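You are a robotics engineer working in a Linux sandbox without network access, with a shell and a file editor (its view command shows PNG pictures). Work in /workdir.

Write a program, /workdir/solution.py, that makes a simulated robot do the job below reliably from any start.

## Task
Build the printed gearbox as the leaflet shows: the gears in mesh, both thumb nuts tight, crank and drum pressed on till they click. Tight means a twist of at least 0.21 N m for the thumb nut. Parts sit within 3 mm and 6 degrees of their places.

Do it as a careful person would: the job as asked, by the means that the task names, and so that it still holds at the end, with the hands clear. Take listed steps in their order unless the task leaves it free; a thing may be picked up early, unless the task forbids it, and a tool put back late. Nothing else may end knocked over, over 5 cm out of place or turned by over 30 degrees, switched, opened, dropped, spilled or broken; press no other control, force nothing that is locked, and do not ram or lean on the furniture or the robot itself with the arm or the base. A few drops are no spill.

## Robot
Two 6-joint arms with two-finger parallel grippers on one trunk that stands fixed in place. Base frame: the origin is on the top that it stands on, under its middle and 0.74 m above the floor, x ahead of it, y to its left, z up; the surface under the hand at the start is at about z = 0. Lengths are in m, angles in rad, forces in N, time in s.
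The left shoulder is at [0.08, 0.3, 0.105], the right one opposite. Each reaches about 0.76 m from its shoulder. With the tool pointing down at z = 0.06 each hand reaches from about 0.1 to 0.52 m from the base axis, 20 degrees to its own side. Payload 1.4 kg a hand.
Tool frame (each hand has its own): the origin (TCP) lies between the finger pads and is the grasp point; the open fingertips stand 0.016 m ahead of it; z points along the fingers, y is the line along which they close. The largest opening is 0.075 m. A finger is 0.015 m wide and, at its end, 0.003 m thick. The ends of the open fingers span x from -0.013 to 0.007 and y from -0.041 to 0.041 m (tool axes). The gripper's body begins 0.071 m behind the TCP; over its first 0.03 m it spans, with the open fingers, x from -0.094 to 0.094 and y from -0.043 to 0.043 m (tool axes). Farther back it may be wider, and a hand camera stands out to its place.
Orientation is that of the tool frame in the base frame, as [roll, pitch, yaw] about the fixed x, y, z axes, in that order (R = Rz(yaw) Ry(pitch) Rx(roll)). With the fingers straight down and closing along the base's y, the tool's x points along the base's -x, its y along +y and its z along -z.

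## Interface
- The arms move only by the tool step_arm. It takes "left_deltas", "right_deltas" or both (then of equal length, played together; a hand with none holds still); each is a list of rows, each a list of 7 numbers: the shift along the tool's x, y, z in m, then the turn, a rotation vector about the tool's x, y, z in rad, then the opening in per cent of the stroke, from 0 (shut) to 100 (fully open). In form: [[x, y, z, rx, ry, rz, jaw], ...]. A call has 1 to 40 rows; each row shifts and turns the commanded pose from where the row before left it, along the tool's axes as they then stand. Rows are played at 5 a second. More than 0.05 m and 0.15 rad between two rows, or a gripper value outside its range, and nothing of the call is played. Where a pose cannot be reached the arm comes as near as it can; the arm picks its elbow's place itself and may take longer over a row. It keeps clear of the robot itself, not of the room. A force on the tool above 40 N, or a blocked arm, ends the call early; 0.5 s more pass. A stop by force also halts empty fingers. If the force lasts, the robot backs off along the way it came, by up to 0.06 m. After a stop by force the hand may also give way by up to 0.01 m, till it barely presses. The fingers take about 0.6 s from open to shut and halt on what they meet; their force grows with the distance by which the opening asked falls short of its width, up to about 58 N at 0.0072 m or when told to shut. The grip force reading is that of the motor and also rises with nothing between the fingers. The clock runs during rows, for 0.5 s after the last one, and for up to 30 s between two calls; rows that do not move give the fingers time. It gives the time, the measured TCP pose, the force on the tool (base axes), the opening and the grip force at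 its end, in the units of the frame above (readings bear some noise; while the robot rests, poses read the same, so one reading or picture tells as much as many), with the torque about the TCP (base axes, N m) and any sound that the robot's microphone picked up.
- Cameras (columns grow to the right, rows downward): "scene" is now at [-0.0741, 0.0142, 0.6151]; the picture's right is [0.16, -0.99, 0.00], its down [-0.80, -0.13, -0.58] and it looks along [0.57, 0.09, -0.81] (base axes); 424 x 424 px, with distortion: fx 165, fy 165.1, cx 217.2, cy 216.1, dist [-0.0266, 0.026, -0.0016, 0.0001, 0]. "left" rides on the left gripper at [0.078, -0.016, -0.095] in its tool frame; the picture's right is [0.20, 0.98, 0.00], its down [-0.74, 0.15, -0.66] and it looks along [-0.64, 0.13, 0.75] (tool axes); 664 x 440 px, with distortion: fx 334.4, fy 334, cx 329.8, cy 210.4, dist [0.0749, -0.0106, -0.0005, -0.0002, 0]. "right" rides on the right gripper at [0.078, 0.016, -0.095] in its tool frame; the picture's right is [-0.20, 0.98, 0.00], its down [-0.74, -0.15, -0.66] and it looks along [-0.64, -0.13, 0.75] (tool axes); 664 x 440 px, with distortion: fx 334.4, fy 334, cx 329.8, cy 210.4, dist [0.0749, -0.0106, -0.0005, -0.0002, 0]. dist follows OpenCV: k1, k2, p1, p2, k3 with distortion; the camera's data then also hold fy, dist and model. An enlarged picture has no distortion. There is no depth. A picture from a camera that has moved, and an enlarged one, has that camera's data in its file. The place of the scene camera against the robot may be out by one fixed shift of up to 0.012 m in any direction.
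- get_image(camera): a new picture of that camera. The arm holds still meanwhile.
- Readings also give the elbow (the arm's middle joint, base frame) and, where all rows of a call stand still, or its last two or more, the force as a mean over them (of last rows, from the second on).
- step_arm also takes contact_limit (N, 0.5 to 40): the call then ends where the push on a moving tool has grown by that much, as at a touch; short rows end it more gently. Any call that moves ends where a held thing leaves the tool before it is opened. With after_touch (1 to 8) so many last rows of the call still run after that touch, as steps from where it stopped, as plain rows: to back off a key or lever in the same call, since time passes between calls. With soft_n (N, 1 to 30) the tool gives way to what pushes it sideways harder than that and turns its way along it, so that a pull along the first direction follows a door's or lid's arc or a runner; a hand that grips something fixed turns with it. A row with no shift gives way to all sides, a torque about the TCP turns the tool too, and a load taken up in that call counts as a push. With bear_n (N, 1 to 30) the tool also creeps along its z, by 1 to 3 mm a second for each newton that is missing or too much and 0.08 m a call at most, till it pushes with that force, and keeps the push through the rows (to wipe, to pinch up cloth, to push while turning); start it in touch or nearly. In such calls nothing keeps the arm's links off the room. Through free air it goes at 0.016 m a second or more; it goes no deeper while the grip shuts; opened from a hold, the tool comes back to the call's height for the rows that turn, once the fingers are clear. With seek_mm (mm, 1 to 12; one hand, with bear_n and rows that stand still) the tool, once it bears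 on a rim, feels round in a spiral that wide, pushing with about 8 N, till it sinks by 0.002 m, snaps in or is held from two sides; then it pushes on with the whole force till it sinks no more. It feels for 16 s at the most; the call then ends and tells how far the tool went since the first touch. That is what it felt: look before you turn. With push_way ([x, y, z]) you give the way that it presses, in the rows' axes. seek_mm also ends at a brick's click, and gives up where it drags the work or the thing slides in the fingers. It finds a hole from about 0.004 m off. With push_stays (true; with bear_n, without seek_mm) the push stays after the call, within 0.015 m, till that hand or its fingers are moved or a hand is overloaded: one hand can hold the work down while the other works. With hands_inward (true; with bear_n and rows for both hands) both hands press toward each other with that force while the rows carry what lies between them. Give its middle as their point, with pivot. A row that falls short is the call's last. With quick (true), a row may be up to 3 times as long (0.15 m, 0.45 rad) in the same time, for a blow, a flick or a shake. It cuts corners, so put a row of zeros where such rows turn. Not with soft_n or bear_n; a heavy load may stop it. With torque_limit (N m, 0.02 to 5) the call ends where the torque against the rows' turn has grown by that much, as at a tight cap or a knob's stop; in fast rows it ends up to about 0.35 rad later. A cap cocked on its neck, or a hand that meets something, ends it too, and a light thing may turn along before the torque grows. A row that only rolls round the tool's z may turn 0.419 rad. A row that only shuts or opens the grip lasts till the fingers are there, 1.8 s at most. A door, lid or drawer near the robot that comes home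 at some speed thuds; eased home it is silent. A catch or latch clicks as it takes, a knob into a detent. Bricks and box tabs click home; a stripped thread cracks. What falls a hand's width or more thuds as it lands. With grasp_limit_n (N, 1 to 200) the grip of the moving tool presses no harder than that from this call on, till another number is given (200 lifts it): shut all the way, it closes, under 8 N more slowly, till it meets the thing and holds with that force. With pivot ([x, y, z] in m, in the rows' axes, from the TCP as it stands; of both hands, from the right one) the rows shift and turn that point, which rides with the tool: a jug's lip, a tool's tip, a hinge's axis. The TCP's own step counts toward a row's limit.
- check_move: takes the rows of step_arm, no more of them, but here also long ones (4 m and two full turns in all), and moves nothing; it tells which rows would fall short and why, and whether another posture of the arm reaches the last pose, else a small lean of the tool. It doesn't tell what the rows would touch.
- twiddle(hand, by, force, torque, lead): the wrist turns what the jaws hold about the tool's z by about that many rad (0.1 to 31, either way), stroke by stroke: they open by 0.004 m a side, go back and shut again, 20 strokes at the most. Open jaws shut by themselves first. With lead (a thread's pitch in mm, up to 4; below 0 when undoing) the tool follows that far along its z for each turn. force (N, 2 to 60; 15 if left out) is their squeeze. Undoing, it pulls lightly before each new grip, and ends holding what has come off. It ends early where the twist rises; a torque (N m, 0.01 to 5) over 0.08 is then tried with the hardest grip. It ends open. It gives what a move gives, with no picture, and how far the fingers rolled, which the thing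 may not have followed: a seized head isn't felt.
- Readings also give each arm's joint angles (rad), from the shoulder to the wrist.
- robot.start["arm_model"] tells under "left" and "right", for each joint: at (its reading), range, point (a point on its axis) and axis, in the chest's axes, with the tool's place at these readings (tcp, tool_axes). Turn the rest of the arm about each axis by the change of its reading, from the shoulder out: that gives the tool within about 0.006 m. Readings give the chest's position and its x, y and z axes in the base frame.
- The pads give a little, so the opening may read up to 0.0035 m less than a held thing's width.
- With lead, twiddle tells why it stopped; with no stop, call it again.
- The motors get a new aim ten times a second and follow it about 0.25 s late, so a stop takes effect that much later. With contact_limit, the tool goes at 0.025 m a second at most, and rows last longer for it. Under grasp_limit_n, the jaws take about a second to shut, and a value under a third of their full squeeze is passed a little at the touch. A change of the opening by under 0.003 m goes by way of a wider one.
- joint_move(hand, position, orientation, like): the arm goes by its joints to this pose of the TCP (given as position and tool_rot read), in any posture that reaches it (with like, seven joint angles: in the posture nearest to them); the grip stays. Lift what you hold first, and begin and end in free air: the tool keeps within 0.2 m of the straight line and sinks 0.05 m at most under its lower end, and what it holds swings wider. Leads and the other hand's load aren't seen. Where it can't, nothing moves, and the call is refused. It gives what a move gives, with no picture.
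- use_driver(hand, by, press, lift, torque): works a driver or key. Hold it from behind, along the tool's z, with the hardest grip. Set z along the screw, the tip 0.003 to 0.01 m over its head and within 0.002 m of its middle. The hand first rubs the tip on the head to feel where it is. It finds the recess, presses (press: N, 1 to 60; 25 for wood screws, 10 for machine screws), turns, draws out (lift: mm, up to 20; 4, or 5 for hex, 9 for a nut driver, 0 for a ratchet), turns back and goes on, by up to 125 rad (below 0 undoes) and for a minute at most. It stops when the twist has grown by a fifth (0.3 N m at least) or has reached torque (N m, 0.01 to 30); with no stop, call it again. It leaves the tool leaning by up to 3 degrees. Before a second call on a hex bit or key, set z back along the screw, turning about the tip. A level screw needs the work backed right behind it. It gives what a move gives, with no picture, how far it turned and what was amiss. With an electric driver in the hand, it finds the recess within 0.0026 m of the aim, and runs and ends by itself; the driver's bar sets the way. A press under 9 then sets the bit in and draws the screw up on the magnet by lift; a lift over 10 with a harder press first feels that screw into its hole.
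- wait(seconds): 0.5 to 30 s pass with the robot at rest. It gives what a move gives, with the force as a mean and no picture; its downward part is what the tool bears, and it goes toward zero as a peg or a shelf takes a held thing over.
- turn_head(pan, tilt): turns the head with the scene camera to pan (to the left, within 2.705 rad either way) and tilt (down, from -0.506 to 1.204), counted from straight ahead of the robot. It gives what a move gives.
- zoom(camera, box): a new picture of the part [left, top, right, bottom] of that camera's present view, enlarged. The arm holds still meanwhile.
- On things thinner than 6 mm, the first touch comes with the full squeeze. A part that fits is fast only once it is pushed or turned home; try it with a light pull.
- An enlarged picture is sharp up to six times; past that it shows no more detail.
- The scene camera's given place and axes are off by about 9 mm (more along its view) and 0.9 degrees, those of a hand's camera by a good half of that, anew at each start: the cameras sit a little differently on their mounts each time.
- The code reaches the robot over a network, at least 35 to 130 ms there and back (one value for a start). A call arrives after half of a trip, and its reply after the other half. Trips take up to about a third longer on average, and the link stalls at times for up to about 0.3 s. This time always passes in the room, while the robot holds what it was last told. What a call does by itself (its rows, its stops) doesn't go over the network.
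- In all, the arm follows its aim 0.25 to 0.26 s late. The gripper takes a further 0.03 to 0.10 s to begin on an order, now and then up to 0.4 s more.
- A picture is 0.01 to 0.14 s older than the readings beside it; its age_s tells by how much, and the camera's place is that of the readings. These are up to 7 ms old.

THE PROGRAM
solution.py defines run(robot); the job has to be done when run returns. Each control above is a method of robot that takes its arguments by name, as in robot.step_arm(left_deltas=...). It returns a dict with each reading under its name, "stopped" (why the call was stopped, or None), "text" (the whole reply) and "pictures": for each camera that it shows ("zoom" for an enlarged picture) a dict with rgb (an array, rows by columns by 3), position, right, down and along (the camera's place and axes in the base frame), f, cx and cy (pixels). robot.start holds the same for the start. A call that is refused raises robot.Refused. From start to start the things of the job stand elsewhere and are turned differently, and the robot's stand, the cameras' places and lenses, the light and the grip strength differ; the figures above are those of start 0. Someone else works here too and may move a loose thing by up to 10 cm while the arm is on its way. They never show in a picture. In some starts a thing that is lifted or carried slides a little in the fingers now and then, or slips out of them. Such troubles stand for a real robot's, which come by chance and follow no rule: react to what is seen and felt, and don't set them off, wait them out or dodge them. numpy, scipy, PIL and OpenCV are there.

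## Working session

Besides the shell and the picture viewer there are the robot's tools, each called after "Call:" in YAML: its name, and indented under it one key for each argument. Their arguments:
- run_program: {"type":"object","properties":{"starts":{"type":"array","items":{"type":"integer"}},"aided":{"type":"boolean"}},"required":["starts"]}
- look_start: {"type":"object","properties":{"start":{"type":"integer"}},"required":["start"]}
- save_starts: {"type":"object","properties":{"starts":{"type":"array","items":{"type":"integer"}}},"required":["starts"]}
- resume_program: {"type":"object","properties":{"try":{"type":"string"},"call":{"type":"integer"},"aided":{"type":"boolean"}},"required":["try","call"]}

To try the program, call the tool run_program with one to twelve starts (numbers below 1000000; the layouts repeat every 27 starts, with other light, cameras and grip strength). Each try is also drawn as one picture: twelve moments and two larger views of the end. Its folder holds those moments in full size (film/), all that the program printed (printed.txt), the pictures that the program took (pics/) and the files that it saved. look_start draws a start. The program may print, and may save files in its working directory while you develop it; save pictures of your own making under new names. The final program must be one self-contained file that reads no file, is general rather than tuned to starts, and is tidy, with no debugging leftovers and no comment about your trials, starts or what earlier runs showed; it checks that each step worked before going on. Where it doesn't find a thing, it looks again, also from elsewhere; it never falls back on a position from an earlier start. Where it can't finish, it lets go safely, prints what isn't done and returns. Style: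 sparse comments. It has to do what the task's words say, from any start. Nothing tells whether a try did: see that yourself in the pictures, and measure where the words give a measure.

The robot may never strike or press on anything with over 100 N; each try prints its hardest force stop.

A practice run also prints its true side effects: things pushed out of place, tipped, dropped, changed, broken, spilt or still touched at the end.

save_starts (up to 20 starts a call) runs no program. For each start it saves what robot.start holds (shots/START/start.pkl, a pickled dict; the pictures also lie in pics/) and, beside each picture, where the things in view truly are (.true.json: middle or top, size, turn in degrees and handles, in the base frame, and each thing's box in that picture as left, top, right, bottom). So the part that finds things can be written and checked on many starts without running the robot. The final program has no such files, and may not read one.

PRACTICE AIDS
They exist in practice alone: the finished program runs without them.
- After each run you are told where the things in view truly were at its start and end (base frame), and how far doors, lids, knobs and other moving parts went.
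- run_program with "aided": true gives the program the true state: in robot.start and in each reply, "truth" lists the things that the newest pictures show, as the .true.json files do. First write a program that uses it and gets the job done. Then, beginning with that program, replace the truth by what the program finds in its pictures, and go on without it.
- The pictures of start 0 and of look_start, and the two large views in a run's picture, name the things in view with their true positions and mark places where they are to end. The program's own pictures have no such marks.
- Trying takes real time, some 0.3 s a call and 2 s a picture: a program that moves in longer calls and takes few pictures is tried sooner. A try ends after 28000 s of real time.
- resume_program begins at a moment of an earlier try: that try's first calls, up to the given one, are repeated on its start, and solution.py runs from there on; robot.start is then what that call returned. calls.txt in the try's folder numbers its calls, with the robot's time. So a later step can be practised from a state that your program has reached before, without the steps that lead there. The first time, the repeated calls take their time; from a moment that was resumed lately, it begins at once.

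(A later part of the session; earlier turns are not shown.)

```bash
cd /workdir && wc -l src/*.py && ls dev | head -80
```

```text
   159 src/a_geom.py
   326 src/b_vision.py
    83 src/c_parts.py
   310 src/d_arm.py
   188 src/e_find.py
   109 src/f_room.py
   220 src/g_motion.py
   302 src/h_stock.py
   203 src/i_job.py
   252 src/j_build.py
  2152 total
colstat.py
dr.sh
e1.py
e2.py
e3.py
e4.py
e5.py
ed.py
grid.py
kin.py
lg.sh
lib.py
m_arm.pkl
m_arm.py
m_arm2.py
m_base.pkl
m_base.py
m_base2.py
m_bundle.py
m_finger.py
m_k.py
m_parts.py
ov.sh
pmodels.py
rw.py
shots.py
sn.py
src_034
st_ins.py
st_ins2.py
t1.py
t10.py
t11.py
t12.py
t13.py
t14.py
t15.py
t16.py
t17.py
t18.py
t19.py
t2.py
t20.py
t21.py
t22.py
t23.py
t24.py
t25.py
t3.py
t30.py
t31.py
t32.py
t33.py
t34.py
t35.py
t36.py
t37.py
t38.py
t39.py
t4.py
t40.py
t5.py
t6.py
t7.py
t8.py
t9.py
v1.py
v2.py
v3.py
vis0.py
x1.py
x10.py
x11.py
x12.py
x13.py
x14.py
x15.py
x16.py
x17.py
x18.py
```

```bash
cd /workdir && cat src/h_stock.py
```

```text
# The leaflet's order: the part, its pin or post, and the height of its seat (for a nut, where its thread takes).
Step = namedtuple('Step', 'kind spot height')
STEPS = [Step(*step) for step in (
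    ('long spacer', 'D', 12), ('short spacer', 'C', 12), ('input pinion', 'A', 12), ('double gear', 'B', 12),
    ('double gear', 'C', 23), ('short spacer', 'B', 34), ('output gear', 'D', 34), *[('pillar', post, 12) for post in POSTS],
    ('cover', 'posts', 46), ('thumb nut', 'threaded 1', 61), ('thumb nut', 'threaded 2', 61), ('crank', 'A', 58), ('winding drum', 'D', 58))]
TILES = [(300, 130), (60, 130), (540, 130), (300, -190), (300, 450), (60, -190), (60, 450), (540, -190), (540, 450)]


def shade(kind):
    """A rough solid of a part that only hides what lies behind it."""
    if kind == 'cover':
        return SHAPES[kind].solids
    return [(rod(r + .7, 0, top + .5, x=x, n=14), COLOUR[kind], None) for x, r, top in COLUMNS[kind]]


class Surveyor(Mover):
    """Finds the base and the loose parts."""

    def __init__(self, robot):
        super().__init__(robot)
        self.stale, self.accident, self.barren = False, None, []

    def scan(self):
        views = [self.head.look()] + [self.head.look((*tile, 0), 215) for tile in TILES]
        for arm in self.arms:
            centres, radii = arm.balls(arm.q, 75)
            for view in views:
                view.hide_balls(centres, radii * .9 + 3)
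        return views

    def spot_base(self, views):
        for view in views[1:]:
            fit = find_base(view, self.room.allowed)
            if fit:
                self.calibration.set_base(fit.T)
                self.head.learn(view, fit)
                log('base from afar', pz(self.base), truth('base'))  #DEV
                return
        raise Trouble('the base is not to be seen')

    def begin(self):
        for arm in self.arms:
            if self.room:
                self.travel(arm, SALUTE)
            else:
                arm.follow([TUCK, SALUTE])
        views = self.scan()
        self.room = Room(views)
        self.spot_base(views)
        sights = 0
        for arm, outlook in product(self.arms[::-1], ((175, 0, 0), (125, -50, .9), (115, 50, -.9))):
            with suppress(Trouble):
                self.persist(self.overlook, arm, *outlook, patience=18)
                sights += 1
        if sights < 2:
            raise Trouble('the base is not to be seen from near by')
        for view in views:
            view.camera = self.head.camera
        self.room = Room(views)
        self.take_stock(views[1:])
        self.search()
        self.room.discount(np.array([part.middle for part in self.loose]).reshape(-1, 3))
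        self.stale = False

    def survey(self):
        """Looks the whole table over afresh."""
        for arm in self.arms:
            self.travel(arm, SALUTE)
        views = self.scan()
        if self.calibration.cover[-1, -1] > 25:
            self.spot_base(views)
        before, self.loose = self.loose, [part for part in self.loose if not any(view.usable(view.pixel(part.middle)) for view in views)]
        self.accident = self.base[:3, 3] if self.accident is None else self.accident
        self.take_stock(views[1:], before)
        self.stale = False
        self.search()

    def missing(self):
        kinds = [step.kind for step in STEPS]
        for part in self.built + self.loose + [arm.held for arm in self.arms if arm.held]:
            kinds.remove(part.kind)
        return kinds

    def beside_base(self, points):
        on_base, on_feet = (np.abs(apply(inv(self.base), points)[:, :2]) < (125, 45)).all(1), (np.abs(np.abs(points[:, :2]) - (60, 300)) < (30, 90)).all(1)
        return self.room.allowed(points) & ~on_base & ~on_feet

    def take_stock(self, views, before=()):
        """Notes the upright parts in the views. After an accident, whatever is new is inspected from near by."""
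        known, leads = [(2, part.kind, part.T) for part in self.loose], []
        for quality, kind, T in distinct(known + [s for view in views for s in find_parts(view, sorted(set(self.missing())), self.beside_base)])[len(known):]:
            part = Part(kind, T)
            same = [old for old in before if old.kind == kind and np.hypot(*(old.middle - part.middle)[:2]) < 12]
            if kind in self.missing() and (same or self.accident is None):
                self.loose.append(same[0] if same else part)
                log('  stock', kind, quality, pz(T), truth(kind, middle_of(kind, T))) if not same else 0  #DEV
            else:
                leads.append((-quality, kind, part.middle))
        if self.accident is not None:
            plate = apply(self.base, box(np.arange(-112, 113, 28), (-28, 0, 28), [12]))
            for kind, view in product(sorted(set(self.missing()) - {'cover'}), views):
                leads += [(unlike, kind, point) for unlike, point in self.strays(view, kind, view.ground(view.centre, 15), plate)]
            leads.append((0, 'cover', self.accident))
            odds = lambda lead: lead[0] + np.linalg.norm(lead[2] - self.accident) / 200 + self.fruitless(*lead[1:])
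            tried = []
            for _, kind, point in sorted(leads, key=odds):
                fresh = all(np.linalg.norm(point - other) > 22 for other in tried + [part.middle for part in self.loose if part.kind == kind])
                if kind in self.missing() and fresh and len(tried) < 4 and self.fruitless(kind, point) < 3:
                    tried.append(point)
                    with suppress(Trouble):
                        self.barren.append((kind, point))
                        self.inspect_cover(point) if kind == 'cover' else self.inspect(kind, point)

    def fruitless(self, kind, point):
        return sum(other == kind and np.linalg.norm(point - place) < 22 for other, place in self.barren)

    def sifted(self, view, kind, without=None):
        """The view without the robot and the known things that have this part's colour."""
        view, colour, scale = view.fork(), COLOUR[kind], view.scale(self.base[:3, 3])
        for other, T in self.things(without):
            if COLOUR[other] == colour:
                view.hide(SHAPES[other].hulls, T, (2.5 if T[2, 3] > 6 else 6) * view.scale(T[:3, 3]))
        view.hide([corners for corners, hue in LABELS if hue == colour], self.base, 1.5 * scale)
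        if colour in ('white', 'black'):
            view.hide(SHAPES['base'].hulls[1:], self.base, 1.5 * scale)
            view.hide(BODY_HULLS, np.eye(4), 10 * scale)
            for arm in self.arms:
                view.hide_balls(*arm.links())
        return view

    def strays(self, view, kind, point, likely):
        """Spots that nothing known accounts for, as far away as point: how unlike this part each is, and its place."""
        view, found = self.sifted(view, kind), []
        if COLOUR[kind] == 'white':
            # Before anything pale only its edges tell; they are looked for at the likely points.
            found = outlines(view, kind, likely)
            plates = np.zeros_like(view.blind)
            for other, T in [('base', self.base)] + self.things():
                view.paint(plates, SHAPES[other].hulls, T, int(COLOUR[other] == 'grey'))
            view.blind |= cv2.dilate(plates, np.ones((int(4 * view.scale(point)) | 1,) * 2))
        found += patches(view, kind, point)
        return [(unlike, X) for unlike, X in found if unlike < 1.7 and self.room.allowed(X[None])[0] and clearance(BODY, X[None], 0) > -10]

    def vantage(self, arm, point, distances, rays):
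        """The cost and the pose of a steep, clear view of a point, from another side than along rays."""
        R = np.concatenate([tool_down(YAWS[:, None], tilt) for tilt in (-.5, -.25, 0, .25, .5)] * len(distances))
        distance, ray = np.repeat(distances, len(R) // len(distances)), R @ arm.eye[:3, :3] @ unit(np.array([0, -.25, 1]))
        poses, blocks = pose(point - ray * distance[:, None] - R @ arm.eye[:3, 3], R), self.obstacles(arm)
        cost = self.costs(arm, shifted(poses, UP * np.array([0, -18])[:, None, None]).swapaxes(0, 1), blocks, 75) + distance / 150 + 3 * (1 + ray[:, 2])
        cost += 2. * (clearance(blocks, point - ray[:, None] * np.arange(25, 80, 10)[:, None], 6) < 0)
        cost += sum(5 * np.exp(-(np.linalg.norm(ray - other, axis=1) / .45) ** 2) for other in rays)
        return cost.min(), arm, poses[cost.argmin()]

    def go_and_see(self, arms, *sight):
        """Takes one of the arms to a vantage where it has not been yet; gives that arm."""
        cost, arm, T = min((self.vantage(arm, *sight) for arm in arms), key=lambda choice: choice[0])
        if cost == np.inf:
            raise NoWay('the place is out of sight')
        self.shunned.append((arm, T))
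        arm.opening = 75
        self.travel(arm, T)
        return arm

    def inspect(self, kind, point):
        """Looks from two sides at what lies near a point, and takes it into stock if it is such a part."""
        log('INSPECT', kind, point, truth(kind, point))  #DEV
        views, rays, arms = [], [], self.arms
        weight, pull = .02 * np.eye(3), .02 * point
        for _ in range(2):
            arms = [arm := self.go_and_see(arms, point, (165, 210, 270), rays)]
            view = arm.look(point, SHAPES[kind].radius + 45)
            found = self.strays(view, kind, point, point + box((-26, 0, 26), (-26, 0, 26), [-min(point[2], 14)]))
            snap('wide_' + kind, self.sifted(view, kind))  #DEV
            log('  patches', [(round(float(u), 1), X - point) for u, X in found])  #DEV
            if not found:
                raise Trouble(f'there is no {kind}')
            rays.append(unit(min(found, key=lambda patch: patch[0] + np.linalg.norm(patch[1] - point) / 20)[1] - view.camera[:3, 3]))
            across = np.eye(3) - np.outer(rays[-1], rays[-1])
            weight, pull = weight + across, pull + across @ view.camera[:3, 3]
            point = np.linalg.solve(weight, pull)
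            views.append(self.sifted(arm.look(point, SHAPES[kind].radius + 20), kind))
        if DEV.get('collect'): keep('inspect', (kind, point, [(v.rgb, v.f, v.centre, v.camera, v.blind, arm.table, v.maps.get('white')) for v in views], [t for t in DEV['truth'] if t['name'] == kind]))  #DEV
        quality, T = any_pose(views, kind, point)
        middle, things = middle_of(kind, T), [b for thing in [('base', self.base)] + self.things() for b in blocks_of(*thing)]
        rests = -10 < underside(kind, T) < 10 or -5 < clearance(things, middle[None], 0) < SHAPES[kind].radius + 5
        if rests and quality > (.5 if COLOUR[kind] == 'white' else .35) and all(np.linalg.norm(middle - part.middle) > 15 for part in self.loose):
            self.recover(kind, right_way_up(kind, T, UP))

    def inspect_cover(self, point):
        view = self.go_and_see(self.arms, point, (290, 330), []).look()
        beside = view.fork()
        beside.hide(SHAPES['base'].hulls, self.base, 6)
        if DEV.get('collect'): keep('cover', ('cover', point, [(v.rgb, v.f, v.centre, v.camera, v.blind, self.arms[0].table * 0 + v.table, None) for v in (view, beside)], self.base))  #DEV
        fit = find_cover(view, beside, point, self.base)
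        snap('cover', view, fit); log('  COVER', fit.share, fit.support, fit.merit, pz(fit.T), truth('cover', middle_of('cover', fit.T)))  #DEV
        if fit.share > .5 and fit.support > .2:
            self.recover('cover', fit.T)

    def recover(self, kind, T):
        astray = lean_of(T) > (2 if kind == 'cover' else 7) * DEG or T[2, 3] > 6
        self.loose.append(Part(kind, T if astray else upright(T), astray=astray))
        self.barren.pop()

    def search(self):
        """Looks with the hands' cameras for what is missing, first where the scene camera does not see."""
        cells = self.room.cells(20)
        need = np.where(self.room.seen[self.room.cell(cells)], 1., 8.)
        if self.accident is not None:
            need *= 1 + 20 * np.exp(-np.linalg.norm(cells - self.accident, axis=1) / 80)
        for _ in range(10 if self.accident is None else 6):
            if not self.missing():
                return
            log('search for', self.missing())  #DEV
            choices = []
            for arm in self.arms:
                poses = np.array([pose((*arm.chain.foot, 115) + rot(UP * bearing) @ (radius, 0, 0), tool_down(bearing + yaw, tilt))
                                  for bearing in np.arange(-135, 181, 22.5) * DEG for radius in (130, 200, 280, 350) for yaw in (-1.5, 0, 1.5) for tilt in (0, .3)])
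                poses = poses[self.costs(arm, poses[:, None], self.obstacles(arm), None) < 1.5]
                choices += [(covered @ need, arm, T, covered) for T, covered in zip(poses, self.in_view(arm, poses, cells))]
            _, arm, T, covered = max(choices, key=lambda choice: choice[0])
            need[covered] *= .1
            with suppress(Trouble):
                self.travel(arm, T)
                view = arm.look()
                view.hide_balls(*arm.links())
                snap('search', view)  #DEV
                self.take_stock([view])

    def overlook(self, arm, height, along, roll):
        """Takes the hand to where its camera has the base before it; gives the base's pose as seen from there."""
        offsets = box(np.arange(-240, 241, 40), np.arange(-275, 276, 55), [0])
        places = apply(self.base, offsets[np.argsort(np.linalg.norm(offsets, axis=1))] + (along, 0, height))
        poses = pose(places[:, None], np.concatenate([tool_down(YAWS[:, None], tilt) for tilt in (0, .25, .5)])).reshape(-1, 4, 4)
        poses = poses[arm.margin(arm.chain.solve(poses)) > .12][:1200]
        if not len(poses):
            raise NoWay('the base is out of reach')
        q = arm.chain.solve(poses)
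        cost = np.exp((min(height - 100, 50) - self.leeway(arm, q, self.obstacles(arm))) / 10) * .3 - 2 * self.view_of_base(arm, poses)
        cost += (q[:, 5] - roll) ** 2 + 1.5 * (1 + poses[:, 2, 2]) + np.linalg.norm(poses[:, :3, 3] - apply(self.base, (along, 0, height)), axis=1) / 150
        cost += 4. * ~self.in_view(arm, poses, apply(self.base, [(along, 0, 40)]))[:, 0]
        T = poses[(cost + self.aversion(arm, poses)).argmin()]
        with self.trying(arm, T):
            self.travel(arm, T)
            view = arm.look()
            if height > 150:
                arm.find_fingers(view)
            return self.sight_base(arm, view)

    def sight_base(self, arm, view):
        """The base's pose as this view shows it."""
        shape = Shape(SHAPES['base'].solids + [(apply(part.T, v), *rest) for part in self.built for v, *rest in shade(part.kind)], BASE_LINES)
        for part in self.loose:
            view.hide([v for v, *_ in shade(part.kind)], part.T, 4)
        if arm.held:
            view.hide(SHAPES[arm.held.kind].hulls, arm.T @ arm.held.T, 4)
        self.calibration.loosen_base(.05, .15)
        for attempt in range(2):
            sigma = 1.5 * arm.doubt(self.base, True) + (.3, .3, .3, 1, 1, 1)
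            fit = fit_plate(view, shape, self.base, sigma)
            log('  base', arm.name, 'sigma', sigma, 'share', fit.share, 'support', fit.support, 'n', int(fit.count), 'miss', twist(inv(self.base) @ fit.T) / np.repeat([DEG, 1], 3))  #DEV
            snap('base', view, fit)  #DEV
            if fit.share > .45 and fit.support > .25 and fit.count > 50:
                return arm.learn(view, fit)
            self.calibration.loosen_base(3, 10)
        self.stale = True
        raise Trouble('the base is not where it was')

    def sight_part(self, arm, part):
        """Finds a loose part from close by; tells how far from its known place it was."""
        kind, before = part.kind, part.T
        for guess in [before] + [None] * (not part.astray):
            if guess is None:
                others = [(2, other.kind, other.T) for other in self.loose if other is not part]
                sights = distinct(others + find_parts(arm.look(), [kind], self.beside_base))[len(others):]
                if not sights:
                    break
                guess = sights[0][2]
            view = arm.look(middle_of(kind, guess), SHAPES[kind].radius + 28)
            if kind == 'cover':
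                fit = fit_plate(view, SHAPES[kind], guess, (4, 4, 5, 15, 15, 6) if part.astray else (1.2, 1.2, 5, 15, 15, 3))
                score = fit.support * 1.4
            else:
                view = self.sifted(view, kind, part) if part.astray else view
                guesses = spun(guess, middle_of(kind, guess), np.array([-12, 0, 12] if kind in TURNS else [0]) * DEG)
                sigma = (3, 3, 10, 5, 5, 5) if part.astray else (1.2, 1.2, 10, 5, 5, 2.5)
                sights = [glimpse(view, kind, guesses, 22, matcher) for matcher in {match, FALLEN_MATCH[COLOUR[kind]]}]
                score, fit = max(((score, locate(view, kind, T, sigma, 4, [0])) for score, T in sights), key=lambda sight: sight[0] * sight[1].share)
            snap(kind, view, fit)  #DEV
            log('  sight', kind, 'score', float(score), 'share', fit.share, 'moved', fit.T[:3, 3] - part.T[:3, 3], pz(fit.T), truth(kind, middle_of(kind, fit.T)))  #DEV
            if score > .35 and fit.share > (.4 if score > .7 or part.astray else .55) and (part.astray or lean_of(fit.T) < 10 * DEG):
                place = (before if np.linalg.norm((fit.T - before)[:3, 3]) < 25 else fit.T)[:3, 3]
                part.T = fit.T if part.astray else upright(arm.learn(view, fit, place))
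                return np.linalg.norm(part.middle - middle_of(kind, before))
        self.mislay(part, self.loose)
        raise Trouble(f'the {kind} is not where it was')

    def mislay(self, part, parts):
        parts.remove(part)
        self.stale, self.accident = True, part.middle if parts is self.loose else apply(self.base, part.middle)
```

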